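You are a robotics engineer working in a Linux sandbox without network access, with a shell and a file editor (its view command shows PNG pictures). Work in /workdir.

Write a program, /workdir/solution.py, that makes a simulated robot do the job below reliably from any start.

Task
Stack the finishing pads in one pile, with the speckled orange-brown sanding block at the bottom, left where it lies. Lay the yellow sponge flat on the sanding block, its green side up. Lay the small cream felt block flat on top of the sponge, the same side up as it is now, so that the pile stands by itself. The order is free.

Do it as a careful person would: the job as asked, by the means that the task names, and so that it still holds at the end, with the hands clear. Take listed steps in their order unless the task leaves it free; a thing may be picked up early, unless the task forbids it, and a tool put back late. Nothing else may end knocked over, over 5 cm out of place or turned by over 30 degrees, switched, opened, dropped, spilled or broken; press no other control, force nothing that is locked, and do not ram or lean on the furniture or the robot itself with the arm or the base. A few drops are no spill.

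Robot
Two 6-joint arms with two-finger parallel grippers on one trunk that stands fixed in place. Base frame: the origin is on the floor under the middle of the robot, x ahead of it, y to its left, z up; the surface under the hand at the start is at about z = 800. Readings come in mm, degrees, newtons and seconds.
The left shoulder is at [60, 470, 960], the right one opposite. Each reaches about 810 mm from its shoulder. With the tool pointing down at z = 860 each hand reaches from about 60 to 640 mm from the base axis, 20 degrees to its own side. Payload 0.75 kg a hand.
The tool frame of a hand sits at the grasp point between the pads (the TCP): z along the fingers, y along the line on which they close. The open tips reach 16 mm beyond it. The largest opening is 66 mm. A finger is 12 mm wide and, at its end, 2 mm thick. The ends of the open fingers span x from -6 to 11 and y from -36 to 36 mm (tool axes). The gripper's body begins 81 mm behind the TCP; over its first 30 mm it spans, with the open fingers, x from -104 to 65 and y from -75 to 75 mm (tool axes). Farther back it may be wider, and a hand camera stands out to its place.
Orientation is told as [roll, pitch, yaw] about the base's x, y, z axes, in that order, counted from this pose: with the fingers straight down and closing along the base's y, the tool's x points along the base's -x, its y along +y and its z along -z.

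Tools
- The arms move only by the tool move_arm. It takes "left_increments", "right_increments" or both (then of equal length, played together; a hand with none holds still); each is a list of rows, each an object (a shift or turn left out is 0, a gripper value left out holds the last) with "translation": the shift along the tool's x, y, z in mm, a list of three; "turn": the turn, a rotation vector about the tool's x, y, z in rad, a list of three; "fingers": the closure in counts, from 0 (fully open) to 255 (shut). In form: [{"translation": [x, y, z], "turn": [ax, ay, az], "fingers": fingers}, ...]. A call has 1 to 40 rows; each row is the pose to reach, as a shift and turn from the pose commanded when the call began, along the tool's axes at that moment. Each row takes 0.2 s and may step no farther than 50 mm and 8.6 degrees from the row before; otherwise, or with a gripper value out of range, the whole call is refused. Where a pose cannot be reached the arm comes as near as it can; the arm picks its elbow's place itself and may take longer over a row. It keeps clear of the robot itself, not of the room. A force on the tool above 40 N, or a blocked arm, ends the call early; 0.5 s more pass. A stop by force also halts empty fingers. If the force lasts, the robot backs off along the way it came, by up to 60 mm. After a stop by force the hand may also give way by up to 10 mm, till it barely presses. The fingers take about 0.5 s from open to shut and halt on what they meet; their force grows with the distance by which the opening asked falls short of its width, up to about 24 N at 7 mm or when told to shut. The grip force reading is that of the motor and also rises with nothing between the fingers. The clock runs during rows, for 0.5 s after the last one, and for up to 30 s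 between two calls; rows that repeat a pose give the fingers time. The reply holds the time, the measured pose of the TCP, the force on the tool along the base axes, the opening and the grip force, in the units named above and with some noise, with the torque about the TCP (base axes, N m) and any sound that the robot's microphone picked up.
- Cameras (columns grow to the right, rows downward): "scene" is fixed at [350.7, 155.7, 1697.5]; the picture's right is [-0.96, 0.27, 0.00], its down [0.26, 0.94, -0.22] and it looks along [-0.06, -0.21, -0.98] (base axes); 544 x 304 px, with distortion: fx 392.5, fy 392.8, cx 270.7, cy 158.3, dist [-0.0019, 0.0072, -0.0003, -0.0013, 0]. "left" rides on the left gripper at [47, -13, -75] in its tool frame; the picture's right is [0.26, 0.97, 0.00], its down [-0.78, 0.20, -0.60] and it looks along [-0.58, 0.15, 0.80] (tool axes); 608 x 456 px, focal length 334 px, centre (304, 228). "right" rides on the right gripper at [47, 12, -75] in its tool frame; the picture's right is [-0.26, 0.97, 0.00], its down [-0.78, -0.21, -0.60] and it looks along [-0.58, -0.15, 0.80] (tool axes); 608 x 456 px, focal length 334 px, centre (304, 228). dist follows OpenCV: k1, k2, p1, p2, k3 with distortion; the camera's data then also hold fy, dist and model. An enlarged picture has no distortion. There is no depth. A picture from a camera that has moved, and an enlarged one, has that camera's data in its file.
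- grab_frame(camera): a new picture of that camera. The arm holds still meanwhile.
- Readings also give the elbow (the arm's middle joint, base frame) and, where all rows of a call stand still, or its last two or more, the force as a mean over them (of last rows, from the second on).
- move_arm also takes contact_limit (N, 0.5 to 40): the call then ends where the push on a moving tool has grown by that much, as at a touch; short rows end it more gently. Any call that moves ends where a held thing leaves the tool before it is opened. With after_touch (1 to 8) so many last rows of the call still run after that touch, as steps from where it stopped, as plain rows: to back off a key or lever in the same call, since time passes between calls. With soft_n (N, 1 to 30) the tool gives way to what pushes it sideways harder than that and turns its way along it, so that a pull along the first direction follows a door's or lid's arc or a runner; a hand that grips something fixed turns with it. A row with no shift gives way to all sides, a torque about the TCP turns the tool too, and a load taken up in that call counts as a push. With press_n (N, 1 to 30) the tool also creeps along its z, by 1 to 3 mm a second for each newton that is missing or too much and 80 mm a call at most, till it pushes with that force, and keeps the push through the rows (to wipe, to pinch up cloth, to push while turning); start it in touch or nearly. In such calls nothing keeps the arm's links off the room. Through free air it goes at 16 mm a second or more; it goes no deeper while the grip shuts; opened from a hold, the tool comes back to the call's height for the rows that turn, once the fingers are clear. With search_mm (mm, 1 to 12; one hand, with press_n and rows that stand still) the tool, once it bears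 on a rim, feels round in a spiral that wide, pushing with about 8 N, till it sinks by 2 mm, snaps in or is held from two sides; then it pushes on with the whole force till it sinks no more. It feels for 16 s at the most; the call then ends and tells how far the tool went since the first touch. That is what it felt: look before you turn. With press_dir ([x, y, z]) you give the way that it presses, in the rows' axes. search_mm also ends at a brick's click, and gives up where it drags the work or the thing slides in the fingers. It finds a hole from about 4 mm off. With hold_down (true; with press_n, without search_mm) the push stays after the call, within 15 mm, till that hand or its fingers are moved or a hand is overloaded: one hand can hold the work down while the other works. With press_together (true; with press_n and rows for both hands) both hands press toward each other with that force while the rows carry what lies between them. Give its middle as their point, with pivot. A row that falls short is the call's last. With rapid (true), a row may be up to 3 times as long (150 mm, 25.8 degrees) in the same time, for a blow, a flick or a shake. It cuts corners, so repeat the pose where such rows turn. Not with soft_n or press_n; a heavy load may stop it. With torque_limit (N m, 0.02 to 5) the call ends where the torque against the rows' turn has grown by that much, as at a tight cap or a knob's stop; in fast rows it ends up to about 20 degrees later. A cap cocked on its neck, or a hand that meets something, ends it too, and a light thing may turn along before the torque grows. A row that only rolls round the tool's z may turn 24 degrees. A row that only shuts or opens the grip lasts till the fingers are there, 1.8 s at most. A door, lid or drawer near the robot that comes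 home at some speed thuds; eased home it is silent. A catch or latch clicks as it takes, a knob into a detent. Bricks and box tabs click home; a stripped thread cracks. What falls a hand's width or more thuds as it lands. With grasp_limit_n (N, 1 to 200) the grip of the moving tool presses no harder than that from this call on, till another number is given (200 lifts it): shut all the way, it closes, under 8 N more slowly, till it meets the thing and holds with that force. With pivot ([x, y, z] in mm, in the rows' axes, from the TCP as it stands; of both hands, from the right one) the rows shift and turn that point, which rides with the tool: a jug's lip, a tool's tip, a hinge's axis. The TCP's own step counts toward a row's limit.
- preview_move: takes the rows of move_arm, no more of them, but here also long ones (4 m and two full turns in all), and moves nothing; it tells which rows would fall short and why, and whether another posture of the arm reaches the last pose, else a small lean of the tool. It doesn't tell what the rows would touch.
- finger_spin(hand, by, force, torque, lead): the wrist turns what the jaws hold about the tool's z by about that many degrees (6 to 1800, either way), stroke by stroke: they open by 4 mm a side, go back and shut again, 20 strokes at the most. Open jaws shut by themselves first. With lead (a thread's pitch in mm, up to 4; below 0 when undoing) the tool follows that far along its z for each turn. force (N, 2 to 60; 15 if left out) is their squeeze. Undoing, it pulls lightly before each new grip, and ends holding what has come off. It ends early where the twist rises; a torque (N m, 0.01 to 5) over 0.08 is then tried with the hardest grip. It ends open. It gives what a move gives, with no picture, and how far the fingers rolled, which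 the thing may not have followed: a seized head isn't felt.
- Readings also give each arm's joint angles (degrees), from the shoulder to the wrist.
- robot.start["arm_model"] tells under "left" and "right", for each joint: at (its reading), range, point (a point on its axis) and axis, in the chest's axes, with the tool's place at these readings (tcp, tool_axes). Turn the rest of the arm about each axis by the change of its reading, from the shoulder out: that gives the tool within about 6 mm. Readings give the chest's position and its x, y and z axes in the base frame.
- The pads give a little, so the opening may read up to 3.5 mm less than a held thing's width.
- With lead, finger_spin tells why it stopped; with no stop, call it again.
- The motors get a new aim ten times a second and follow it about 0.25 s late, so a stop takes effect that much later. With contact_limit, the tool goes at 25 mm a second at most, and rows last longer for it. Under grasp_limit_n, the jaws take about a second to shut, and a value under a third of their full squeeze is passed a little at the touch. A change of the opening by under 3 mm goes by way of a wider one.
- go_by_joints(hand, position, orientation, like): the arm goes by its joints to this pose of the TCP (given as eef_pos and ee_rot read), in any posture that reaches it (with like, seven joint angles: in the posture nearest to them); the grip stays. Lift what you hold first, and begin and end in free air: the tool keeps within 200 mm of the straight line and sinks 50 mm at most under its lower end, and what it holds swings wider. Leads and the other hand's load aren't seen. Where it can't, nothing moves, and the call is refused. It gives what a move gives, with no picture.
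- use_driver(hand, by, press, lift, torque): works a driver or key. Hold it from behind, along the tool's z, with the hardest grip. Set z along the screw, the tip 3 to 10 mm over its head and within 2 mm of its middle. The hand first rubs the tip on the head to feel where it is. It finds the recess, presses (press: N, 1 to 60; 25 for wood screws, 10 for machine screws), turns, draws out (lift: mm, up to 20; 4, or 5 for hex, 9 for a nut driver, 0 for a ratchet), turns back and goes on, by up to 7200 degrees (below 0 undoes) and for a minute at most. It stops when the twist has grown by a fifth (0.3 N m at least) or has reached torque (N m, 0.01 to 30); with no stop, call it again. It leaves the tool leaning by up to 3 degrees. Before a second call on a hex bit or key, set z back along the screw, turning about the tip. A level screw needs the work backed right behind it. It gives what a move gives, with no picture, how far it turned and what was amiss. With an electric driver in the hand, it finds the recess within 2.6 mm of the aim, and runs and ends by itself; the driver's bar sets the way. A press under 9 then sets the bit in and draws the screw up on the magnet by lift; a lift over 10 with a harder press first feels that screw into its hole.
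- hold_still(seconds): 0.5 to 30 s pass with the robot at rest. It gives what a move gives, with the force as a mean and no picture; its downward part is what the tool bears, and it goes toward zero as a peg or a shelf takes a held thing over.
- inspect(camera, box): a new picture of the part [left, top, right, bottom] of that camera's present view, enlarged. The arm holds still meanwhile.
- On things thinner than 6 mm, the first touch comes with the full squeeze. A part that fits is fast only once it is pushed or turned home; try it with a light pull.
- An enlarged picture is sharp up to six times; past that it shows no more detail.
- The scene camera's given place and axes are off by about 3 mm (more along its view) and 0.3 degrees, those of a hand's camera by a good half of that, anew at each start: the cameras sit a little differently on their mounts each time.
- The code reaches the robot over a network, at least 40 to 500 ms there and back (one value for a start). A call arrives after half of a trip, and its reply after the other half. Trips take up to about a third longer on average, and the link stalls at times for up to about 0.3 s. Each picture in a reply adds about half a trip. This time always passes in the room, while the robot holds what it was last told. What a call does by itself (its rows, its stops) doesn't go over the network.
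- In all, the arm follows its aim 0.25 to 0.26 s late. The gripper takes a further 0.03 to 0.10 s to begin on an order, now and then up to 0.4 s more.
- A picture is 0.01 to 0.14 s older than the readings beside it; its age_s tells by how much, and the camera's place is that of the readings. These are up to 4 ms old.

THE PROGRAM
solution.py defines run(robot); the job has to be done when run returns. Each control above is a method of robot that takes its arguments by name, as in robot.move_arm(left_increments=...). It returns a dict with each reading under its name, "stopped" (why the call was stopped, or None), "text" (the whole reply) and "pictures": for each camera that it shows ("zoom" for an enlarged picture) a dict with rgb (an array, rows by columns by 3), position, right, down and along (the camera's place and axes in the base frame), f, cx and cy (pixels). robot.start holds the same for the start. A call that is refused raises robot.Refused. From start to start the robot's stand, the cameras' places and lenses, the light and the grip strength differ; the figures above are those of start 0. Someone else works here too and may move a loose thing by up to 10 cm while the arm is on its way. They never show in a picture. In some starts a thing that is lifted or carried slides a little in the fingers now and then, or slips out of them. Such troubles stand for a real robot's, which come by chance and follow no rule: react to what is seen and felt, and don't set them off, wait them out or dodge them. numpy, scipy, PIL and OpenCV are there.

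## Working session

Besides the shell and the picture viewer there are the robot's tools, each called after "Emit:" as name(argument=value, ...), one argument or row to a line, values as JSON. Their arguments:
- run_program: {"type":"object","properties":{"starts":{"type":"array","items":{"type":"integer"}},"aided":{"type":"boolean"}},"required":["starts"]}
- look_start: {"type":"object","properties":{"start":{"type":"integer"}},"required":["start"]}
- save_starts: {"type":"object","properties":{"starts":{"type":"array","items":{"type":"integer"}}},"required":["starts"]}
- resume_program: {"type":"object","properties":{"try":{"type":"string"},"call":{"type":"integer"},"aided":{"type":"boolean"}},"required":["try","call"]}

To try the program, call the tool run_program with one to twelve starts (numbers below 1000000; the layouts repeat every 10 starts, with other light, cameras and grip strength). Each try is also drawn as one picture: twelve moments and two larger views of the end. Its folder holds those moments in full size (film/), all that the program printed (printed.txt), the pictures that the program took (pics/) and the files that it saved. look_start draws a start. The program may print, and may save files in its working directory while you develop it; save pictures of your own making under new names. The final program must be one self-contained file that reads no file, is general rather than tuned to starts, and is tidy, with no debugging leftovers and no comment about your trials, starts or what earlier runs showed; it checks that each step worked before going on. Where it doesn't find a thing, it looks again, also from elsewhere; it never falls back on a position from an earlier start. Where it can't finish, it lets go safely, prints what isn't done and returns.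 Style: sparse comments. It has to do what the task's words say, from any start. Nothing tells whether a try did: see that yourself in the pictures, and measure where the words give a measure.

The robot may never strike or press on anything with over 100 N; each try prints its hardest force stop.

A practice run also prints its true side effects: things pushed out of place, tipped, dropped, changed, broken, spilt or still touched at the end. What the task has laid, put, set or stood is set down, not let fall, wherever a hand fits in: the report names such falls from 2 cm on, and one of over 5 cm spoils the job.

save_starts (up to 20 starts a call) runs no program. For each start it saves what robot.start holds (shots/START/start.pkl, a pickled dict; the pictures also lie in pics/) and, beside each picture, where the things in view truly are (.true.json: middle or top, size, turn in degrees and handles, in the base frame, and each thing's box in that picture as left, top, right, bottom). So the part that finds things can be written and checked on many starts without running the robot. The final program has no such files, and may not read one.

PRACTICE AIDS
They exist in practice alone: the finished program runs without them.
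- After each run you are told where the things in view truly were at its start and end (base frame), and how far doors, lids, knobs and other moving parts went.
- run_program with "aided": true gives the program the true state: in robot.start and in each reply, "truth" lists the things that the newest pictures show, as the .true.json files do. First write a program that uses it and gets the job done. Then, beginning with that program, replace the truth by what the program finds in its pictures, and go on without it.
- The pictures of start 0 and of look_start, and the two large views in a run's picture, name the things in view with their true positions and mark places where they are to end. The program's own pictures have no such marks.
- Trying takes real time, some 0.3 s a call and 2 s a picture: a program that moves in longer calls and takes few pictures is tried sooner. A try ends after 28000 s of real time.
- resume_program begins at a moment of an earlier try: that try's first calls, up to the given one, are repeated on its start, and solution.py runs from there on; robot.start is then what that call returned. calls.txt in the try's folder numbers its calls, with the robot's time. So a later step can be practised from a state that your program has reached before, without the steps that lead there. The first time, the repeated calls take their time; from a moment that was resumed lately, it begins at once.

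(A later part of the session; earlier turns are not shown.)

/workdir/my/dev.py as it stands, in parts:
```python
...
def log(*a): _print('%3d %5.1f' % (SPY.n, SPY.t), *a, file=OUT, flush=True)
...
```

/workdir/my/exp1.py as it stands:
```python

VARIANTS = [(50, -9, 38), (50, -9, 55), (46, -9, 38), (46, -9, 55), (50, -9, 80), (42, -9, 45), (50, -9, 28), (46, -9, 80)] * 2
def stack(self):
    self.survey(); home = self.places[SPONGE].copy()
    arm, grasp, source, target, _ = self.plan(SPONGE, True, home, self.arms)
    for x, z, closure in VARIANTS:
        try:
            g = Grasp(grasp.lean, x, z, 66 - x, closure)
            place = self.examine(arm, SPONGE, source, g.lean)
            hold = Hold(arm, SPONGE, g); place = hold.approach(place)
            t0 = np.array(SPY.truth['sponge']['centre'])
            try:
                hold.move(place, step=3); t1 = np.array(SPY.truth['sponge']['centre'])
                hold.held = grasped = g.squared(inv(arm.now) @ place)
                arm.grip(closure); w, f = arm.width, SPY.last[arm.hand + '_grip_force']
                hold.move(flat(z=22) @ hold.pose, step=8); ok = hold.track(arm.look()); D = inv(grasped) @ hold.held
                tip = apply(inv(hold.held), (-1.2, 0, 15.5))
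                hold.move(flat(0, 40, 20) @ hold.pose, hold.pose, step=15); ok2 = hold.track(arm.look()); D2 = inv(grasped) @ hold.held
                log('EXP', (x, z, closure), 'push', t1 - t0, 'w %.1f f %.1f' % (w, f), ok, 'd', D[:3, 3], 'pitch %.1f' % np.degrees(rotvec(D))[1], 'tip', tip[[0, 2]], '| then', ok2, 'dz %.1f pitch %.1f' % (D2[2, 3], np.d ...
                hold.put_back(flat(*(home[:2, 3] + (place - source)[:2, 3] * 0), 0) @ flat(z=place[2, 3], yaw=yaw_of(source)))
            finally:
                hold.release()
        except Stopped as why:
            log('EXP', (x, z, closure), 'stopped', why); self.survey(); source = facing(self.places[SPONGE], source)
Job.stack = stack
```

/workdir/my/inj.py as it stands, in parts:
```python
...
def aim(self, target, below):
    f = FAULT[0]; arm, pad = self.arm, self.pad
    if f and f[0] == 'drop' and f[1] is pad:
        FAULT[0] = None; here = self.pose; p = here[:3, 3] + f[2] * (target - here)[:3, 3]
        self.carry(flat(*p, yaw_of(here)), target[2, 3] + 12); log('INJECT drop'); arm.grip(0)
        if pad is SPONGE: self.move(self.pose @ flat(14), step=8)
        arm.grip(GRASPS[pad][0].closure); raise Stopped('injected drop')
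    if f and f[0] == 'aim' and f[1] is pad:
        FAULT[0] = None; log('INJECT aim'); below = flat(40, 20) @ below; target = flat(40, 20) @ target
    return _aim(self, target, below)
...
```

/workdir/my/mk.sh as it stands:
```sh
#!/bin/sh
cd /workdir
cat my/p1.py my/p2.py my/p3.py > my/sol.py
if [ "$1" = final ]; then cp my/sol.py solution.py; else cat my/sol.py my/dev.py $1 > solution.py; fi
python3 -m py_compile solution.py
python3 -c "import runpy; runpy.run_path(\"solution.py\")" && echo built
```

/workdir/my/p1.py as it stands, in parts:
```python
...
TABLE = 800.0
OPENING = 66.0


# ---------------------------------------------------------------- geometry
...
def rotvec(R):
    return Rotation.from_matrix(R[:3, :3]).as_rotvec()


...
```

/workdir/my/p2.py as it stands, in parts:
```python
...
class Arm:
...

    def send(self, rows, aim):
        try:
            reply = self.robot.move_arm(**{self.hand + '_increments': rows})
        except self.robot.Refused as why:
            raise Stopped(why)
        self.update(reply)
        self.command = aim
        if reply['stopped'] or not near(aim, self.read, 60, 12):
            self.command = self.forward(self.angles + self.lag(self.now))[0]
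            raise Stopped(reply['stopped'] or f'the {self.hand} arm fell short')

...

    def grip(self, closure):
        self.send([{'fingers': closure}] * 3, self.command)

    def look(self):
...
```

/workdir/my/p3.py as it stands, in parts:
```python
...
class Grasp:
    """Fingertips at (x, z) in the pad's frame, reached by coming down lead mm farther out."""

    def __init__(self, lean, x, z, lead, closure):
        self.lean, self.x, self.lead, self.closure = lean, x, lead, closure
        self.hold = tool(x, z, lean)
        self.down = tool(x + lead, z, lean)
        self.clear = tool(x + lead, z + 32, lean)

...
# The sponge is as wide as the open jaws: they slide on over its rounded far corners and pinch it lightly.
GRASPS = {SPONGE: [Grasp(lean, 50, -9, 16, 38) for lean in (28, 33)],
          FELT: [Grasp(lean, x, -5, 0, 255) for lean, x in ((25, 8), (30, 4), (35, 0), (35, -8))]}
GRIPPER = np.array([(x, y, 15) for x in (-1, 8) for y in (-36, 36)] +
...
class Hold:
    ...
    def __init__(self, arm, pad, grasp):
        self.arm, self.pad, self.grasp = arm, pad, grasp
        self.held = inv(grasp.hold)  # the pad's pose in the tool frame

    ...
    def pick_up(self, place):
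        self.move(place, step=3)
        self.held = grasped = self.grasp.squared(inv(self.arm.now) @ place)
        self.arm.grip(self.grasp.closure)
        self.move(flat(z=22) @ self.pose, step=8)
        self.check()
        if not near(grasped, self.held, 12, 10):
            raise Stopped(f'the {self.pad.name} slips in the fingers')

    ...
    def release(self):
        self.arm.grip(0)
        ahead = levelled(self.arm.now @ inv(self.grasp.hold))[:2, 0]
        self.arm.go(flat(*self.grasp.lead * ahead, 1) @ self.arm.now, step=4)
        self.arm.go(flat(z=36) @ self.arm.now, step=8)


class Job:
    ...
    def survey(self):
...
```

Emit:
resume_program(
  try="024_start3",
  call=164,
  aided=true,
)

```text
start 3: the program ran to its end; ended at 426 s after 99 calls; force stops 0; side effects: none; picture: runs/026_start3/film.png
truly, at the start (base frame, mm): sponge middle [435.0, -180.0, 816.0]; sanding block middle [435.0, 0.0, 815.0], turned -90.0 degrees; hard felt polishing block middle [435.0, 180.0, 811.0], turned -90.0 degrees; left long clamp screw handle middle [651.0, 232.0, 852.0], turned to 0.0 degrees (shut -3888.0, open 216.0); pine scrap middle [590.0, -280.0, 809.0], turned -20.0 degrees; battery pack middle [525.0, -406.0, 826.0], turned -90.0 degrees; right long clamp screw handle middle [656.0, -77.0, 852.0], turned to -0.0 degrees (shut -3024.0, open 1080.0); left long clamp clutch tab middle [689.0, 267.0, 853.0], turned to -0.0 degrees (shut 0.0, open 9.0); right long clamp clutch tab middle [700.0, -127.0, 853.0], turned to -0.0 degrees (shut 0.0, open 9.0); left long clamp sliding jaw middle [704.0, 284.0, 853.0], slid to 876.5 (shut 68.0, open 1000.0); right long clamp sliding jaw middle [715.0, -142.0, 853.0],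 slid to 871.4 (shut 68.0, open 1000.0)
truly, at the end (base frame, mm): sponge middle [433.0, -184.0, 816.0]; sanding block middle [435.0, 0.0, 815.0], turned -90.0 degrees; hard felt polishing block middle [435.0, 180.0, 811.0], turned -90.0 degrees; pine scrap middle [590.0, -280.0, 809.0], turned -20.0 degrees; right long clamp screw handle middle [656.0, -77.0, 852.0], turned to -0.0 degrees (shut -3024.0, open 1080.0); right long clamp clutch tab middle [700.0, -127.0, 853.0], turned to -0.0 degrees (shut 0.0, open 9.0); right long clamp sliding jaw middle [715.0, -142.0, 853.0], slid to 871.4 (shut 68.0, open 1000.0); battery pack middle [525.0, -406.0, 826.0], turned -90.0 degrees; cordless driver middle [618.0, -410.0, 826.0], turned -90.0 degrees; right long clamp swivel pad middle [762.0, -85.0, 852.0], slid to -0.0 (shut -21.0, open 8.0); driver trigger middle [624.0, -422.0, 826.0], slid to -0.0 (shut 0.0, open 8.0); near cross clamp sliding jaw middle [779.0, -178.0, 837.0], slid to 458.2 (shut 68.0, open 1000.0); near cross clamp middle [799.0, -225.0, 837.0], turned -90.0 degrees; near cross clamp clutch tab middle [795.0, -193.0, 837.0], turned to -0.0 degrees (shut 0.0, open 9.0); corner block middle [834.0, -72.0, 838.0], turned 0.0 degrees; near cross clamp swivel pad middle [836.0, -136.0, 837.0], slid to 0.0 (shut -15.0, open 14.0)
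truly, parts that move: left long clamp screw handle turns from -3888 (shut) to 216 (open) degrees: 0 at the start, 0 to 0 on the way, 0 at the end; right long clamp screw handle turns from -3024 (shut) to 1080 (open) degrees: -0 at the start, -0 to -0 on the way, -0 at the end; left long clamp clutch tab turns from 0 (shut) to 9 (open) degrees: -0 at the start, -0 to -0 on the way, -0 at the end; right long clamp clutch tab turns from 0 (shut) to 9 (open) degrees: -0 at the start, -0 to -0 on the way, -0 at the end; left long clamp sliding jaw slides from 68 (shut) to 1000 (open) mm: 876.5 at the start, 876.5 to 876.5 on the way, 876.5 at the end; right long clamp sliding jaw slides from 68 (shut) to 1000 (open) mm: 871.4 at the start, 871.4 to 871.4 on the way, 871.4 at the end; right long clamp swivel pad slides from -21 (shut) to 8 (open) mm: -0 at the start, -0 to -0 on the way, -0 at the end; driver trigger slides from 0 (shut) to 8 (open) mm: -0 at the start, -0 to -0 on the way, -0 at the end
c38 2.0s 53.8/1.8 | 1.6s 54.2/0.9 | 1.7s 58.8/0.0 | 1.6s 58.8/0.6 | 1.6s 59.3/0.4 | 1.7s 59.0/0.2 | 1.8s 53.9/1.9 | 1.8s 54.5/2.0 |
c38 1.1s 56.0/1.0 | 1.1s 56.0/1.6 | 1.1s 56.0/1.1 | 1.1s 56.0/0.7 | 1.1s 56.0/1.3 | 1.1s 56.0/1.5 | 1.1s 56.0/0.9 | 1.1s 56.0/0.4 |
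c38 1.3s 56.3/1.2 | 1.1s 56.3/0.6 | 1.1s 56.3/1.1 | 1.1s 56.3/0.4 | 1.1s 56.3/0.8 | 1.1s 56.3/0.5 | 1.1s 56.3/0.9 | 1.1s 56.3/0.9 |
c38 1.3s 56.2/0.8 | 1.1s 56.2/0.8 | 1.1s 56.2/0.6 | 1.1s 56.2/0.8 | 1.1s 56.2/0.8 | 1.1s 56.2/1.1 | 1.1s 56.2/1.4 | 1.1s 56.2/1.4 |
c48 2.1s 54.1/1.0 | 1.1s 53.7/1.0 | 1.1s 53.7/0.9 | 1.1s 53.7/0.9 | 1.1s 53.7/1.2 | 1.1s 53.7/1.4 | 1.1s 53.7/1.7 | 1.1s 53.7/1.5 |
c48 1.3s 52.0/1.4 | 1.2s 54.1/0.9 | 1.0s 54.1/1.2 | 1.1s 54.1/0.8 | 1.1s 54.1/1.1 | 1.1s 54.1/1.4 | 1.1s 54.1/1.5 | 1.1s 54.1/1.3 |
ramp 2.3s 59.1/0.0 | 1.7s 59.2/0.4 | 1.1s 56.0/1.0 | 1.1s 56.0/0.9 | 1.1s 56.0/0.4 | 1.1s 56.0/1.2 | 1.1s 56.0/0.7 | 1.1s 56.0/1.0 |
lim1.0 2.2s 53.5/1.2 | 1.2s 53.5/0.7 | 1.0s 53.5/1.3 | 1.1s 53.5/1.1 | 1.1s 53.5/1.5 | 1.1s 53.5/1.2 | 1.2s 53.5/2.0 | 1.1s 53.5/1.9 |
lim1.5 1.9s 53.6/0.9 | 1.1s 53.6/0.7 | 1.1s 53.6/1.0 | 1.1s 53.6/1.2 | 1.1s 53.6/1.1 | 1.0s 53.6/1.3 | 1.1s 53.6/1.4 | 1.1s 53.6/1.2 |
lim2.0 2.1s 52.2/1.1 | 1.1s 52.2/0.6 | 1.1s 52.2/0.9 | 1.1s 52.2/1.4 | 1.2s 52.2/0.8 | 1.0s 52.2/1.4 | 1.2s 52.2/1.0 | 1.1s 52.2/1.7 |
lim2.5 2.3s 49.5/0.8 | 1.1s 49.5/1.5 | 1.6s 46.1/1.4 | 1.1s 46.1/1.7 | 1.1s 46.1/1.7 | 1.1s 46.1/1.5 | 1.1s 46.1/1.9 | 1.1s 46.1/2.2 |
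```

```bash
cd /workdir && cp my/p2.py my/p2_v20.py && python3 - <<'EOF'
s=open('my/p2.py').read()
s=s.replace('''    def send(self, rows, aim):
        try:
            reply = self.robot.move_arm(**{self.hand + '_increments': rows})
''','''    def send(self, rows, aim, **options):
        try:
            reply = self.robot.move_arm(**{self.hand + '_increments': rows}, **options)
''')
old='''    def grip(self, closure):
        self.send([{'fingers': closure}] * 3, self.command)
'''
new='''    def grip(self, newtons):
        self.send([{'fingers': 255}] * 3, self.command, grasp_limit_n=newtons)

    def open(self):
        self.send([{'fingers': 0}] * 3, self.command, grasp_limit_n=FULL_GRIP)
'''
assert old in s
open('my/p2.py','w').write(s.replace(old,new))
s=open('my/p1.py').read()
s=s.replace("OPENING = 66.0\n","OPENING = 66.0\nFULL_GRIP = 200\n")
open('my/p1.py','w').write(s)
s=open('my/p3.py').read()
for a,b in (("def __init__(self, lean, x, z, lead, closure):","def __init__(self, lean, x, z, lead, force):"),
            ("self.lean, self.x, self.lead, self.closure = lean, x, lead, closure","self.lean, self.x, self.lead, self.force = lean, x, lead, force"),
            ("Grasp(lean, 50, -9, 16, 38)","Grasp(lean, 50, -9, 16, 1.2)"),("Grasp(lean, x, -5, 0, 255)","Grasp(lean, x, -5, 0, FULL_GRIP)"),
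            ("self.arm.grip(self.grasp.closure)","self.arm.grip(self.grasp.force)"),("self.arm.grip(0)","self.arm.open()")):
    assert a in s, a
    s=s.replace(a,b)
open('my/p3.py','w').write(s)
s=open('my/inj.py').read()
s=s.replace("arm.grip(0)","arm.open()").replace("arm.grip(GRASPS[pad][0].closure)","arm.grip(GRASPS[pad][0].force)")
open('my/inj.py','w').write(s)
s=open('my/exp1.py').read()
s=s.replace(s[s.index("VARIANTS"):s.index("\ndef stack")],"VARIANTS = [(50, -9, 1), (50, -9, 1.5)] * 4")
s=s.replace("'w %.1f f %.1f' % (w, f)","'w %.1f f %.1f w2 %.1f' % (w, f, arm.width)")
s=s.replace("self.survey(); source","SPY.hold_still(seconds=1); self.survey(); source")
open('my/exp1.py','w').write(s)
EOF
my/mk.sh my/exp1.py
```

```text
built
```

Emit:
run_program(
  starts=[3,9,120,5,110,17],
  aided=true,
)

```text
start 3: the program ran to its end; ended at 276 s after 163 calls; force stops 0; side effects: none; picture: runs/027_start3/film.png
truly, at the start (base frame, mm): sponge middle [435.0, -180.0, 816.0]; sanding block middle [435.0, 0.0, 815.0], turned -90.0 degrees; hard felt polishing block middle [435.0, 180.0, 811.0], turned -90.0 degrees; left long clamp screw handle middle [651.0, 232.0, 852.0], turned to 0.0 degrees (shut -3888.0, open 216.0); pine scrap middle [590.0, -280.0, 809.0], turned -20.0 degrees; battery pack middle [525.0, -406.0, 826.0], turned -90.0 degrees; right long clamp screw handle middle [656.0, -77.0, 852.0], turned to -0.0 degrees (shut -3024.0, open 1080.0); left long clamp clutch tab middle [689.0, 267.0, 853.0], turned to -0.0 degrees (shut 0.0, open 9.0); right long clamp clutch tab middle [700.0, -127.0, 853.0], turned to -0.0 degrees (shut 0.0, open 9.0); left long clamp sliding jaw middle [704.0, 284.0, 853.0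], slid to 876.5 (shut 68.0, open 1000.0); right long clamp sliding jaw middle [715.0, -142.0, 853.0], slid to 871.4 (shut 68.0, open 1000.0)
truly, at the end (base frame, mm): sponge middle [428.0, -181.0, 816.0]; sanding block middle [435.0, 0.0, 815.0], turned -90.0 degrees; hard felt polishing block middle [435.0, 180.0, 811.0], turned -90.0 degrees; pine scrap middle [590.0, -280.0, 809.0], turned -20.0 degrees; right long clamp screw handle middle [656.0, -77.0, 852.0], turned to -0.0 degrees (shut -3024.0, open 1080.0); right long clamp clutch tab middle [700.0, -127.0, 853.0], turned to -0.0 degrees (shut 0.0, open 9.0); right long clamp sliding jaw middle [715.0, -142.0, 853.0], slid to 871.4 (shut 68.0, open 1000.0); battery pack middle [525.0, -406.0, 826.0], turned -90.0 degrees; right long clamp swivel pad middle [762.0, -85.0, 852.0], slid to -0.0 (shut -21.0, open 8.0); cordless driver middle [618.0, -410.0, 826.0], turned -90.0 degrees; near cross clamp sliding jaw middle [779.0, -178.0, 837.0], slid to 458.2 (shut 68.0, open 1000.0); near cross clamp middle [799.0, -225.0, 837.0], turned -90.0 degrees; driver trigger middle [624.0, -422.0, 826.0], slid to -0.0 (shut 0.0, open 8.0); near cross clamp clutch tab middle [795.0, -193.0, 837.0], turned to -0.0 degrees (shut 0.0, open 9.0); corner block middle [834.0, -72.0, 838.0], turned 0.0 degrees; near cross clamp swivel pad middle [836.0, -136.0, 837.0], slid to 0.0 (shut -15.0, open 14.0)
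truly, parts that move: left long clamp screw handle turns from -3888 (shut) to 216 (open) degrees: 0 at the start, 0 to 0 on the way, 0 at the end; right long clamp screw handle turns from -3024 (shut) to 1080 (open) degrees: -0 at the start, -0 to -0 on the way, -0 at the end; left long clamp clutch tab turns from 0 (shut) to 9 (open) degrees: -0 at the start, -0 to -0 on the way, -0 at the end; right long clamp clutch tab turns from 0 (shut) to 9 (open) degrees: -0 at the start, -0 to -0 on the way, -0 at the end; left long clamp sliding jaw slides from 68 (shut) to 1000 (open) mm: 876.5 at the start, 876.5 to 876.5 on the way, 876.5 at the end; right long clamp sliding jaw slides from 68 (shut) to 1000 (open) mm: 871.4 at the start, 871.4 to 871.4 on the way, 871.4 at the end; driver trigger slides from 0 (shut) to 8 (open) mm: -0 at the start, -0 to -0 on the way, -0 at the end; driver chuck turns from 0 (shut) to 360 (open) degrees: 0 at the start, 0 to 0 on the way, 0 at the end
Not done: the sponge is not known to lie on the sanding block.
Not done: the felt block is not known to lie on the sponge.

start 9: the program ran to its end; ended at 212 s after 163 calls; force stops 0; side effects: none; picture: runs/027_start9/film.png
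truly, at the start (base frame, mm): sponge middle [435.0, -180.0, 816.0]; sanding block middle [435.0, 0.0, 815.0], turned -90.0 degrees; hard felt polishing block middle [435.0, 180.0, 811.0], turned -90.0 degrees; battery pack middle [525.0, -406.0, 826.0], turned -90.0 degrees; pine scrap middle [590.0, -280.0, 809.0], turned -20.0 degrees; right long clamp screw handle middle [656.0, -77.0, 852.0], turned to -0.0 degrees (shut -3024.0, open 1080.0); cordless driver middle [618.0, -410.0, 826.0], turned -90.0 degrees; driver trigger middle [624.0, -422.0, 826.0], slid to -0.0 (shut 0.0, open 8.0); right long clamp clutch tab middle [700.0, -127.0, 853.0], turned to -0.0 degrees (shut 0.0, open 9.0); right long clamp sliding jaw middle [715.0, -142.0, 853.0], slid to 871.4 (shut 68.0, open 1000.0)
truly, at the end (base frame, mm): sponge middle [426.0, -184.0, 816.0]; sanding block middle [435.0, 0.0, 815.0], turned -90.0 degrees; hard felt polishing block middle [435.0, 180.0, 811.0], turned -90.0 degrees; pine scrap middle [590.0, -280.0, 809.0], turned -20.0 degrees; right long clamp screw handle middle [656.0, -77.0, 852.0], turned to -0.0 degrees (shut -3024.0, open 1080.0); right long clamp sliding jaw middle [715.0, -142.0, 853.0], slid to 871.4 (shut 68.0, open 1000.0); battery pack middle [525.0, -406.0, 826.0], turned -90.0 degrees; right long clamp swivel pad middle [762.0, -85.0, 852.0], slid to -0.0 (shut -21.0, open 8.0); cordless driver middle [618.0, -410.0, 826.0], turned -90.0 degrees; near cross clamp middle [799.0, -225.0, 837.0], turned -90.0 degrees; driver trigger middle [624.0, -422.0, 826.0], slid to -0.0 (shut 0.0, open 8.0); corner block middle [834.0, -72.0, 838.0], turned 0.0 degrees; left long clamp screw handle middle [651.0, 232.0, 852.0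], turned to 0.0 degrees (shut -3888.0, open 216.0); left long clamp clutch tab middle [689.0, 267.0, 853.0], turned to -0.0 degrees (shut 0.0, open 9.0)
truly, parts that move: right long clamp screw handle turns from -3024 (shut) to 1080 (open) degrees: -0 at the start, -0 to -0 on the way, -0 at the end; driver trigger slides from 0 (shut) to 8 (open) mm: -0 at the start, -0 to -0 on the way, -0 at the end; right long clamp clutch tab turns from 0 (shut) to 9 (open) degrees: -0 at the start, -0 to -0 on the way, -0 at the end; right long clamp sliding jaw slides from 68 (shut) to 1000 (open) mm: 871.4 at the start, 871.4 to 871.4 on the way, 871.4 at the end; left long clamp screw handle turns from -3888 (shut) to 216 (open) degrees: 0 at the start, 0 to 0 on the way, 0 at the end; left long clamp clutch tab turns from 0 (shut) to 9 (open) degrees: -0 at the start, -0 to -0 on the way, -0 at the end; right long clamp swivel pad slides from -21 (shut) to 8 (open) mm: -0 at the start, -0 to -0 on the way, -0 at the end; near cross clamp sliding jaw slides from 68 (shut) to 1000 (open) mm: 458.2 at the start, 458.2 to 458.2 on the way, 458.2 at the end
Not done: the sponge is not known to lie on the sanding block.
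Not done: the felt block is not known to lie on the sponge.

start 120: the program ran to its end; ended at 256 s after 163 calls; force stops 0; side effects: none; picture: runs/027_start120/film.png
truly, at the start (base frame, mm): sponge middle [435.0, -180.0, 816.0]; sanding block middle [435.0, 0.0, 815.0], turned -90.0 degrees; hard felt polishing block middle [435.0, 180.0, 811.0], turned -90.0 degrees; left long clamp screw handle middle [651.0, 232.0, 852.0], turned to 0.0 degrees (shut -3888.0, open 216.0); right long clamp screw handle middle [656.0, -77.0, 852.0], turned to -0.0 degrees (shut -3024.0, open 1080.0); pine scrap middle [590.0, -280.0, 809.0], turned -20.0 degrees; battery pack middle [525.0, -406.0, 826.0], turned -90.0 degrees; left long clamp clutch tab middle [689.0, 267.0, 853.0], turned to -0.0 degrees (shut 0.0, open 9.0); left long clamp sliding jaw middle [704.0, 284.0, 853.0], slid to 876.5 (shut 68.0, open 1000.0); right long clamp clutch tab middle [700.0, -127.0, 853.0], turned to -0.0 degrees (shut 0.0, open 9.0); right long clamp sliding jaw middle [715.0, -142.0, 853.0], slid to 871.4 (shut 68.0, open 1000.0)
truly, at the end (base frame, mm): sponge middle [432.0, -181.0, 816.0]; sanding block middle [435.0, 0.0, 815.0], turned -90.0 degrees; hard felt polishing block middle [435.0, 180.0, 811.0], turned -90.0 degrees; right long clamp screw handle middle [656.0, -77.0, 852.0], turned to -0.0 degrees (shut -3024.0, open 1080.0); pine scrap middle [590.0, -280.0, 809.0], turned -20.0 degrees; right long clamp clutch tab middle [700.0, -127.0, 853.0], turned to -0.0 degrees (shut 0.0, open 9.0); right long clamp sliding jaw middle [715.0, -142.0, 853.0], slid to 871.4 (shut 68.0, open 1000.0); battery pack middle [525.0, -406.0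, 826.0], turned -90.0 degrees; right long clamp swivel pad middle [762.0, -85.0, 852.0], slid to -0.0 (shut -21.0, open 8.0); cordless driver middle [618.0, -410.0, 826.0], turned -90.0 degrees; near cross clamp middle [799.0, -225.0, 837.0], turned -90.0 degrees; near cross clamp sliding jaw middle [779.0, -178.0, 837.0], slid to 458.2 (shut 68.0, open 1000.0); driver trigger middle [624.0, -422.0, 826.0], slid to -0.0 (shut 0.0, open 8.0); near cross clamp clutch tab middle [795.0, -193.0, 837.0], turned to -0.0 degrees (shut 0.0, open 9.0); corner block middle [834.0, -72.0, 838.0], turned 0.0 degrees; near cross clamp swivel pad middle [836.0, -136.0, 837.0], slid to 0.0 (shut -15.0, open 14.0)
truly, parts that move: left long clamp screw handle turns from -3888 (shut) to 216 (open) degrees: 0 at the start, 0 to 0 on the way, 0 at the end; right long clamp screw handle turns from -3024 (shut) to 1080 (open) degrees: -0 at the start, -0 to -0 on the way, -0 at the end; left long clamp clutch tab turns from 0 (shut) to 9 (open) degrees: -0 at the start, -0 to -0 on the way, -0 at the end; left long clamp sliding jaw slides from 68 (shut) to 1000 (open) mm: 876.5 at the start, 876.5 to 876.5 on the way, 876.5 at the end; right long clamp clutch tab turns from 0 (shut) to 9 (open) degrees: -0 at the start, -0 to -0 on the way, -0 at the end; right long clamp sliding jaw slides from 68 (shut) to 1000 (open) mm: 871.4 at the start, 871.4 to 871.4 on the way, 871.4 at the end; driver trigger slides from 0 (shut) to 8 (open) mm: -0 at the start, -0 to -0 on the way, -0 at the end; driver chuck turns from 0 (shut) to 360 (open) degrees: 0 at the start, 0 to 0 on the way, 0 at the end
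Not done: the sponge is not known to lie on the sanding block.
Not done: the felt block is not known to lie on the sponge.

start 5: the program ran to its end; ended at 208 s after 163 calls; force stops 0; side effects: none; picture: runs/027_start5/film.png
truly, at the start (base frame, mm): sponge middle [435.0, -230.0, 816.0]; sanding block middle [435.0, -50.0, 815.0], turned -90.0 degrees; hard felt polishing block middle [435.0, 130.0, 811.0], turned -90.0 degrees; battery pack middle [525.0, -456.0, 826.0], turned -90.0 degrees; pine scrap middle [590.0, -330.0, 809.0], turned -20.0 degrees; left long clamp screw handle middle [651.0, 182.0, 852.0], turned to 0.0 degrees (shut -3888.0, open 216.0); right long clamp screw handle middle [656.0, -127.0, 852.0], turned to -0.0 degrees (shut -3024.0, open 1080.0); cordless driver middle [618.0, -460.0, 826.0], turned -90.0 degrees; driver trigger middle [625.0, -472.0, 826.0], slid to -0.0 (shut 0.0, open 8.0); right long clamp clutch tab middle [700.0, -177.0, 853.0], turned to -0.0 degrees (shut 0.0, open 9.0); left long clamp clutch tab middle [689.0, 217.0, 853.0], turned to -0.0 degrees (shut 0.0, open 9.0); right long clamp sliding jaw middle [715.0, -191.0, 853.0], slid to 871.4 (shut 68.0, open 1000.0); left long clamp sliding jaw middle [704.0, 234.0, 853.0], slid to 876.5 (shut 68.0, open 1000.0); left long clamp swivel pad middle [758.0, 176.0, 852.0], slid to 0.0 (shut -27.0, open 2.0); driver chuck middle [665.0, -540.0, 826.0], turned to 0.0 degrees (shut 0.0, open 360.0)
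truly, at the end (base frame, mm): sponge middle [430.0, -219.0, 816.0]; sanding block middle [435.0, -50.0, 815.0], turned -90.0 degrees; hard felt polishing block middle [435.0, 130.0, 811.0], turned -90.0 degrees; right long clamp screw handle middle [656.0, -127.0, 852.0], turned to -0.0 degrees (shut -3024.0, open 1080.0); pine scrap middle [590.0, -330.0, 809.0], turned -20.0 degrees; right long clamp clutch tab middle [700.0, -177.0, 853.0], turned to -0.0 degrees (shut 0.0, open 9.0); right long clamp sliding jaw middle [715.0, -191.0, 853.0], slid to 871.4 (shut 68.0, open 1000.0); battery pack middle [525.0, -456.0, 826.0], turned -90.0 degrees; right long clamp swivel pad middle [762.0, -135.0, 852.0], slid to -0.0 (shut -21.0, open 8.0); near cross clamp middle [799.0, -275.0, 837.0], turned -90.0 degrees; cordless driver middle [618.0, -460.0, 826.0], turned -90.0 degrees; near cross clamp sliding jaw middle [779.0, -228.0, 837.0], slid to 458.2 (shut 68.0, open 1000.0); driver trigger middle [625.0, -472.0, 826.0], slid to -0.0 (shut 0.0, open 8.0); near cross clamp clutch tab middle [795.0, -243.0, 837.0], turned to -0.0 degrees (shut 0.0, open 9.0); corner block middle [834.0, -122.0, 838.0], turned 0.0 degrees; near cross clamp swivel pad middle [836.0, -186.0, 837.0], slid to 0.0 (shut -15.0, open 14.0)
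truly, parts that move: left long clamp screw handle turns from -3888 (shut) to 216 (open) degrees: 0 at the start, 0 to 0 on the way, 0 at the end; right long clamp screw handle turns from -3024 (shut) to 1080 (open) degrees: -0 at the start, -0 to -0 on the way, -0 at the end; driver trigger slides from 0 (shut) to 8 (open) mm: -0 at the start, -0 to -0 on the way, -0 at the end; right long clamp clutch tab turns from 0 (shut) to 9 (open) degrees: -0 at the start, -0 to -0 on the way, -0 at the end; left long clamp clutch tab turns from 0 (shut) to 9 (open) degrees: -0 at the start, -0 to -0 on the way, -0 at the end; right long clamp sliding jaw slides from 68 (shut) to 1000 (open) mm: 871.4 at the start, 871.4 to 871.4 on the way, 871.4 at the end; left long clamp sliding jaw slides from 68 (shut) to 1000 (open) mm: 876.5 at the start, 876.5 to 876.5 on the way, 876.5 at the end; left long clamp swivel pad slides from -27 (shut) to 2 (open) mm: 0 at the start, 0 to 0 on the way, 0 at the end
Not done: the sponge is not known to lie on the sanding block.
Not done: the felt block is not known to lie on the sponge.

start 110: the program ran to its end; ended at 247 s after 163 calls; force stops 0; side effects: none; picture: runs/027_start110/film.png
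truly, at the start (base frame, mm): sponge middle [435.0, -180.0, 816.0]; sanding block middle [435.0, 0.0, 815.0], turned -90.0 degrees; hard felt polishing block middle [435.0, 180.0, 811.0], turned -90.0 degrees; left long clamp screw handle middle [651.0, 232.0, 852.0], turned to 0.0 degrees (shut -3888.0, open 216.0); pine scrap middle [590.0, -280.0, 809.0], turned -20.0 degrees; battery pack middle [525.0, -406.0, 826.0], turned -90.0 degrees; right long clamp screw handle middle [656.0, -77.0, 852.0], turned to -0.0 degrees (shut -3024.0, open 1080.0); left long clamp clutch tab middle [689.0, 267.0, 853.0], turned to -0.0 degrees (shut 0.0, open 9.0); right long clamp clutch tab middle [700.0, -127.0, 853.0], turned to -0.0 degrees (shut 0.0, open 9.0); left long clamp sliding jaw middle [704.0, 284.0, 853.0], slid to 876.5 (shut 68.0, open 1000.0); right long clamp sliding jaw middle [715.0, -141.0, 853.0], slid to 871.4 (shut 68.0, open 1000.0)
truly, at the end (base frame, mm): sponge middle [430.0, -179.0, 816.0]; sanding block middle [435.0, 0.0, 815.0], turned -90.0 degrees; hard felt polishing block middle [435.0, 180.0, 811.0], turned -90.0 degrees; right long clamp screw handle middle [656.0, -77.0, 852.0], turned to -0.0 degrees (shut -3024.0, open 1080.0); pine scrap middle [590.0, -280.0, 809.0], turned -20.0 degrees; right long clamp clutch tab middle [700.0, -127.0, 853.0], turned to -0.0 degrees (shut 0.0, open 9.0); right long clamp sliding jaw middle [715.0, -141.0, 853.0], slid to 871.4 (shut 68.0, open 1000.0); right long clamp swivel pad middle [762.0, -85.0, 852.0], slid to -0.0 (shut -21.0, open 8.0); near cross clamp sliding jaw middle [779.0, -178.0, 837.0], slid to 458.2 (shut 68.0, open 1000.0); near cross clamp middle [799.0, -225.0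, 837.0], turned -90.0 degrees; near cross clamp clutch tab middle [795.0, -193.0, 837.0], turned to -0.0 degrees (shut 0.0, open 9.0); corner block middle [834.0, -72.0, 838.0], turned 0.0 degrees; near cross clamp swivel pad middle [836.0, -136.0, 837.0], slid to 0.0 (shut -15.0, open 14.0); left long clamp screw handle middle [651.0, 232.0, 852.0], turned to 0.0 degrees (shut -3888.0, open 216.0); near cross clamp screw handle middle [836.0, -240.0, 837.0], turned to 0.0 degrees (shut -2131.0, open 1973.0); left long clamp clutch tab middle [689.0, 267.0, 853.0], turned to -0.0 degrees (shut 0.0, open 9.0)
truly, parts that move: left long clamp screw handle turns from -3888 (shut) to 216 (open) degrees: 0 at the start, 0 to 0 on the way, 0 at the end; right long clamp screw handle turns from -3024 (shut) to 1080 (open) degrees: -0 at the start, -0 to -0 on the way, -0 at the end; left long clamp clutch tab turns from 0 (shut) to 9 (open) degrees: -0 at the start, -0 to -0 on the way, -0 at the end; right long clamp clutch tab turns from 0 (shut) to 9 (open) degrees: -0 at the start, -0 to -0 on the way, -0 at the end; left long clamp sliding jaw slides from 68 (shut) to 1000 (open) mm: 876.5 at the start, 876.5 to 876.5 on the way, 876.5 at the end; right long clamp sliding jaw slides from 68 (shut) to 1000 (open) mm: 871.4 at the start, 871.4 to 871.4 on the way, 871.4 at the end; right long clamp swivel pad slides from -21 (shut) to 8 (open) mm: -0 at the start, -0 to -0 on the way, -0 at the end; near cross clamp sliding jaw slides from 68 (shut) to 1000 (open) mm: 458.2 at the start, 458.2 to 458.2 on the way, 458.2 at the end
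Not done: the sponge is not known to lie on the sanding block.
Not done: the felt block is not known to lie on the sponge.

start 17: the program ran to its end; ended at 261 s after 163 calls; force stops 0; side effects: none; picture: runs/027_start17/film.png
truly, at the start (base frame, mm): sponge middle [485.0, -230.0, 816.0]; sanding block middle [485.0, -50.0, 815.0], turned -90.0 degrees; hard felt polishing block middle [485.0, 130.0, 811.0], turned -90.0 degrees; battery pack middle [575.0, -456.0, 826.0], turned -90.0 degrees; pine scrap middle [640.0, -330.0, 809.0], turned -20.0 degrees; right long clamp screw handle middle [706.0, -127.0, 852.0], turned to -0.0 degrees (shut -3024.0, open 1080.0); cordless driver middle [668.0, -460.0, 826.0], turned -90.0 degrees; driver trigger middle [674.0, -472.0, 826.0], slid to -0.0 (shut 0.0, open 8.0); right long clamp clutch tab middle [750.0, -177.0, 853.0], turned to -0.0 degrees (shut 0.0, open 9.0); right long clamp sliding jaw middle [765.0, -192.0, 853.0], slid to 871.4 (shut 68.0, open 1000.0)
truly, at the end (base frame, mm): sponge middle [492.0, -233.0, 816.0]; sanding block middle [485.0, -50.0, 815.0], turned -90.0 degrees; hard felt polishing block middle [485.0, 130.0, 811.0], turned -90.0 degrees; right long clamp screw handle middle [706.0, -127.0, 852.0], turned to -0.0 degrees (shut -3024.0, open 1080.0); right long clamp sliding jaw middle [765.0, -192.0, 853.0], slid to 871.4 (shut 68.0, open 1000.0); right long clamp swivel pad middle [812.0, -135.0, 852.0], slid to -0.0 (shut -21.0, open 8.0); near cross clamp middle [849.0, -275.0, 837.0], turned -90.0 degrees; corner block middle [884.0, -122.0, 838.0], turned 0.0 degrees; left long clamp screw handle middle [701.0, 182.0, 852.0], turned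 to 0.0 degrees (shut -3888.0, open 216.0)
truly, parts that move: right long clamp screw handle turns from -3024 (shut) to 1080 (open) degrees: -0 at the start, -0 to -0 on the way, -0 at the end; driver trigger slides from 0 (shut) to 8 (open) mm: -0 at the start, -0 to -0 on the way, -0 at the end; right long clamp clutch tab turns from 0 (shut) to 9 (open) degrees: -0 at the start, -0 to -0 on the way, -0 at the end; right long clamp sliding jaw slides from 68 (shut) to 1000 (open) mm: 871.4 at the start, 871.4 to 871.4 on the way, 871.4 at the end; right long clamp swivel pad slides from -21 (shut) to 8 (open) mm: -0 at the start, -0 to -0 on the way, -0 at the end; near cross clamp sliding jaw slides from 68 (shut) to 1000 (open) mm: 458.2 at the start, 458.2 to 458.2 on the way, 458.2 at the end; near cross clamp clutch tab turns from 0 (shut) to 9 (open) degrees: -0 at the start, -0 to -0 on the way, -0 at the end; near cross clamp swivel pad slides from -15 (shut) to 14 (open) mm: 0 at the start, 0 to 0 on the way, 0 at the end
Not done: the sponge is not known to lie on the sanding block.
Not done: the felt block is not known to lie on the sponge.
```

```bash
cd /workdir && for s in 3 9 120 5 110 17; do echo == $s; grep EXP runs/027_start$s/out.txt | cut -c23-190 | sed 's/push //; s/True//g; s/  */ /g' | sort -s -k1,1; done
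```

```text
== 3
 1) [0. 0. 0.] w 55.5 f 1.7 w2 55.4 d [-0.5 0.2 -0.9] pitch 0.9 tip [50.1 -7.2] | then dz -0.9 pitch 1.0 z 838.0
 1) [0. 0. 0.] w 57.5 f 0.9 w2 55.4 d [-0.8 0.1 -6. ] pitch -6.6 tip [51. -7.6] | then dz -6.0 pitch -7.1 z 832.0
 1) [0. 0. 0.] w 57.3 f 0.5 w2 57.3 d [ 1.1 0.6 -0.1] pitch -0.9 tip [49.1 -7.7] | then dz -0.1 pitch -1.0 z 838.0
 1) [0. 0. 0.] w 57.0 f 1.1 w2 57.0 d [ 0.4 0.9 -0.3] pitch 0.0 tip [50.5 -8. ] | then dz -0.3 pitch -0.0 z 837.0
 1.5) [0. 0. 0.] w 56.4 f 1.3 w2 56.3 d [-0.3 0.5 -0.5] pitch 0.5 tip [50.7 -7.6] | then dz -4.6 pitch -5.9 z 835.0
 1.5) [0. 0. 0.] w 55.3 f 1.7 w2 55.2 d [ 0. 0.3 -0.8] pitch 0.7 tip [50.1 -7. ] | then dz -0.8 pitch 0.8 z 837.0
 1.5) [0. 0. 0.] w 54.0 f 1.3 w2 54.0 d [-0.5 0.6 -0.7] pitch 1.9 tip [52. -5.8] | then dz -0.8 pitch 2.4 z 837.0
 1.5) [0. 0. 0.] w 56.3 f 0.9 w2 56.3 d [-0.6 0.7 -0.5] pitch 0.6 tip [51. -8.4] | then dz -0.5 pitch 0.6 z 839.0
== 9
 1) [0. 0. 0.] w 55.7 f 1.4 w2 55.7 d [-0.7 0.4 -0.8] pitch -0.1 tip [ 50. -10.7] | then dz -0.8 pitch -0.2 z 838.0
 1) [0. 0. 0.] w 57.2 f 0.4 w2 53.7 d [-1.9 0.1 -9.2] pitch -10.6 tip [50.8 -9.6] | then dz -9.2 pitch -11.0 z 829.0
 1) [-1. -1. 0.] w 57.9 f 0.8 w2 52.1 d [ -3.6 0.2 -12.7] pitch -13.6 tip [ 52. -10.4] | then dz -11.9 pitch -12.5 z 827.0
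 1) [0. 0. 0.] w 55.4 f 1.2 w2 55.4 d [-0.6 0.3 -0.6] pitch 0.5 tip [51.2 -9.4] | then dz -0.6 pitch 0.5 z 838.0
 1.5) [0. 0. 0.] w 56.5 f 0.9 w2 56.5 d [-0.6 0.3 -0.3] pitch 0.3 tip [50.3 -9.8] | then dz -5.8 pitch -8.3 z 832.0
 1.5) [0. 0. 0.] w 56.4 f 0.9 w2 53.8 d [-0.6 -0.1 -7.4] pitch -10.0 tip [ 49. -11.4] | then dz -9.4 pitch -11.5 z 828.0
 1.5) [0. 0. 0.] w 55.6 f 0.9 w2 55.6 d [-1.1 -0.1 -0.5] pitch 0.1 tip [51.2 -9.4] | then dz -0.5 pitch 0.0 z 835.0
 1.5) [-1. -4. 0.] w 54.7 f 1.2 w2 54.7 d [-6. 1.2 -0.6] pitch 0.8 tip [55.5 -8.8] | then dz -0.6 pitch 1.2 z 836.0
== 120
 1) [0. 0. 0.] w 57.2 f 1.3 w2 57.2 d [-0.3 0.5 -1. ] pitch -1.4 tip [ 50. -10.1] | then dz -1.0 pitch -1.6 z 835.0
 1) [0. 0. 0.] w 55.6 f 1.5 w2 55.6 d [-0.6 0.4 -1. ] pitch 0.5 tip [50.7 -8.6] | then dz -1.0 pitch 0.6 z 837.0
 1) [0. 0. 0.] w 57.3 f 1.1 w2 57.3 d [ -0.8 0.2 -11.6] pitch -15.9 tip [ 48.9 -11.6] | then dz -11.5 pitch -15.6 z 828.0
 1) [0. 0. 0.] w 55.7 f 1.3 w2 55.5 d [-0.6 0.5 -1.2] pitch 0.4 tip [50.9 -7. ] | then dz -1.2 pitch 0.5 z 838.0
 1.5) [0. 0. 0.] w 57.2 f 0.8 w2 53.9 d [-0.8 0.5 -1.2] pitch 0.8 tip [50.7 -7.3] | then dz -1.3 pitch 1.0 z 836.0
 1.5) [0. 0. 0.] w 56.4 f 1.4 w2 56.4 d [-0.4 0.3 -0.8] pitch -0.2 tip [51.1 -8.4] | then dz -6.1 pitch -7.8 z 832.0
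 1.5) [0. 0. 0.] w 54.6 f 0.9 w2 54.6 d [-0.7 0.4 -0.5] pitch 0.6 tip [51.8 -8.1] | then dz -0.9 pitch 0.8 z 837.0
 1.5) [ 1. -2. 0.] w 54.9 f 1.5 w2 54.8 d [-3.7 0.5 -1.9] pitch 0.1 tip [53.5 -5.7] | then dz -2.0 pitch 0.4 z 836.0
== 5
 1) [0. 0. 0.] w 56.4 f 1.2 w2 56.4 d [-0.3 -0.1 -2.1] pitch -1.7 tip [50.1 -8.7] | then dz -2.1 pitch -1.8 z 836.0
 1) [0. 0. 0.] w 57.8 f 0.4 w2 57.8 d [ 0. 0.5 -2.4] pitch -1.8 tip [49.4 -8.3] | then dz -2.4 pitch -2.0 z 837.0
 1) [0. 0. 0.] w 57.2 f 0.7 w2 57.2 d [-0.5 -0.1 -2.4] pitch -2.2 tip [50.6 -9. ] | then dz -2.5 pitch -2.2 z 835.0
 1) [0. 0. 0.] w 57.4 f 1.1 w2 57.4 d [ 0. -0.1 -2.3] pitch -1.7 tip [49. -8.7] | then dz -2.3 pitch -1.8 z 836.0
 1.5) [0. 0. 0.] w 56.2 f 0.7 w2 56.2 d [ 0.2 0.4 -3.4] pitch -3.5 tip [49.1 -8.6] | then dz -3.5 pitch -3.7 z 834.0
 1.5) [0. 0. 0.] w 56.4 f 1.4 w2 56.4 d [-0.1 0.7 -1.5] pitch -0.7 tip [49. -9.5] | then dz -1.5 pitch -0.7 z 837.0
 1.5) [0. 0. 0.] w 56.2 f 1.3 w2 56.2 d [-0.4 0.1 -1.8] pitch -0.7 tip [49.2 -7.8] | then dz -4.0 pitch -4.1 z 836.0
 1.5) [0. 0. 0.] w 57.6 f 0.8 w2 54.1 d [-0.1 0.6 -2.6] pitch -1.0 tip [49. -7.7] | then dz -2.7 pitch -0.9 z 837.0
== 110
 1) [ 0. -1. 0.] w 57.5 f 0.7 w2 55.4 d [-0.3 0.4 -8.6] pitch -10.4 tip [ 50.3 -10. ] | then dz -8.6 pitch -10.7 z 830.0
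 1) [0. 0. 0.] w 57.8 f 0.6 w2 57.8 d [ 0.5 -0.1 -1.6] pitch -1.7 tip [48.8 -8.5] | then dz -1.6 pitch -1.7 z 838.0
 1) [0. 0. 0.] w 58.9 f 0.6 w2 58.9 d [ 0.6 0.1 -3.6] pitch -5.1 tip [ 47.5 -10. ] | then dz -3.7 pitch -5.6 z 834.0
 1) [0. 0. 0.] w 57.4 f 0.9 w2 57.5 d [ 0.5 0.1 -1.5] pitch -1.5 tip [49.2 -9.1] | then dz -1.5 pitch -1.5 z 836.0
 1.5) [0. 0. 0.] w 51.8 f 1.9 w2 51.7 d [-0.4 0.2 -1.9] pitch 0.9 tip [51.2 -6.7] | then dz -2.0 pitch 1.3 z 838.0
 1.5) [0. 0. 0.] w 57.8 f 1.0 w2 50.6 d [ -1.1 0. -12.5] pitch -14.8 tip [ 49.6 -11.2] | then dz -12.2 pitch -14.1 z 827.0
 1.5) [0. 0. 0.] w 57.7 f 1.0 w2 57.7 d [ 0.3 0.6 -1.6] pitch -1.5 tip [48.8 -9.8] | then dz -1.6 pitch -1.6 z 837.0
 1.5) [0. 0. 0.] w 54.3 f 1.7 w2 54.3 d [ 0.3 0.4 -1.5] pitch 0.2 tip [49.2 -9.1] | then dz -1.5 pitch 0.3 z 837.0
== 17
 1) [0. 0. 0.] w 56.4 f 1.9 w2 56.4 d [-0.6 0.6 -1.5] pitch -0.9 tip [50.8 -7.5] | then dz -1.5 pitch -0.9 z 838.0
 1) [0. 0. 0.] w 57.2 f 1.3 w2 57.2 d [-0.9 0.8 -1.8] pitch -1.8 tip [50.2 -7.6] | then dz -1.8 pitch -1.9 z 837.0
 1) [0. 0. 0.] w 56.7 f 0.8 w2 56.7 d [-1. 0.7 -1.7] pitch -1.1 tip [50.7 -6.4] | then dz -1.7 pitch -1.1 z 839.0
 1) [0. 0. 0.] w 57.2 f 1.5 w2 57.2 d [-0.5 0.5 -1.9] pitch -1.8 tip [50.8 -7.7] | then dz -1.9 pitch -1.8 z 838.0
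 1.5) [0. 0. 0.] w 55.2 f 1.7 w2 55.2 d [-0.9 0.8 -1.1] pitch 0.3 tip [51.4 -6.4] | then dz -1.1 pitch 0.4 z 838.0
 1.5) [0. 0. 0.] w 54.1 f 1.5 w2 54.1 d [-1. 0.7 -2. ] pitch 0.1 tip [50.8 -5.9] | then dz -2.9 pitch -0.8 z 837.0
 1.5) [0. 0. 0.] w 56.2 f 1.4 w2 56.2 d [-0.8 0.9 -1.4] pitch -0.5 tip [51.4 -6.6] | then dz -1.5 pitch -0.5 z 839.0
 1.5) [0. 0. 0.] w 54.2 f 2.0 w2 54.2 d [-1.4 0.5 -2.1] pitch 0.4 tip [50.8 -5.3] | then dz -2.1 pitch 0.6 z 839.0
```

```bash
cd /workdir && cp my/p2_v20.py my/p2.py && python3 - <<'EOF'
s=open('my/p1.py').read(); open('my/p1.py','w').write(s.replace("FULL_GRIP = 200\n",""))
s=open('my/p3.py').read()
for b,a in (("def __init__(self, lean, x, z, lead, closure):","def __init__(self, lean, x, z, lead, force):"),
            ("self.lean, self.x, self.lead, self.closure = lean, x, lead, closure","self.lean, self.x, self.lead, self.force = lean, x, lead, force"),
            ("Grasp(lean, 50, -9, 16, 38)","Grasp(lean, 50, -9, 16, 1.2)"),("Grasp(lean, x, -5, 0, 255)","Grasp(lean, x, -5, 0, FULL_GRIP)"),
            ("self.arm.grip(self.grasp.closure)","self.arm.grip(self.grasp.force)"),("self.arm.grip(0)","self.arm.open()")):
    assert a in s, a
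    s=s.replace(a,b)
open('my/p3.py','w').write(s)
s=open('my/inj.py').read()
open('my/inj.py','w').write(s.replace("arm.open()","arm.grip(0)").replace("GRASPS[pad][0].force","GRASPS[pad][0].closure"))
s=open('my/exp1.py').read()
s=s.replace(s[s.index("VARIANTS"):s.index("\ndef stack")],'''VARIANTS = [(50, -9, 38), (50, -9, 46), (50, -9, -50)] * 5
def pinch(arm, closure):
    seq = []
    if closure < 0: arm.grip(-closure); return [arm.width]
    for _ in range(5):
        for _ in range(2):
            arm.grip(closure); seq.append(arm.width)
        if all(abs(w - OPENING * (1 - closure / 255)) < .65 for w in seq[-2:]): return seq
        arm.grip(0)
    arm.grip(closure); return seq + [arm.width]''')
s=s.replace("arm.grip(closure); w, f = arm.width,","seq = pinch(arm, closure); w, f = arm.width,")
s=s.replace(s[s.index("log('EXP', (x, z, closure), 'push'"):s.index("\n                hold.put_back")],"log('EXP', closure, 'p %.0f %.0f' % (np.degrees(rotvec(D))[1], np.degrees(rotvec(D2))[1]), '' if ok and ok2 else 'LOST', 'w2 %.1f' % arm.width, *seq)")
s=s.replace("log('EXP', (x, z, closure), 'stopped', why)","log('EXP', closure, 'stopped', str(why)[:60])")
open('my/exp1.py','w').write(s)
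EOF
my/mk.sh my/exp1.py; diff my/p3.py my/p3_v20.py
```

```text
built
375c375
<         for _ in range(14):
---
>         for _ in range(16):
380c380
<                 if self.next_move():
---
>                 elif self.next_move():
382,383c382,383
<                 if self.checked and not self.next_move():
<                     break
---
>                 else:
>                     return
```

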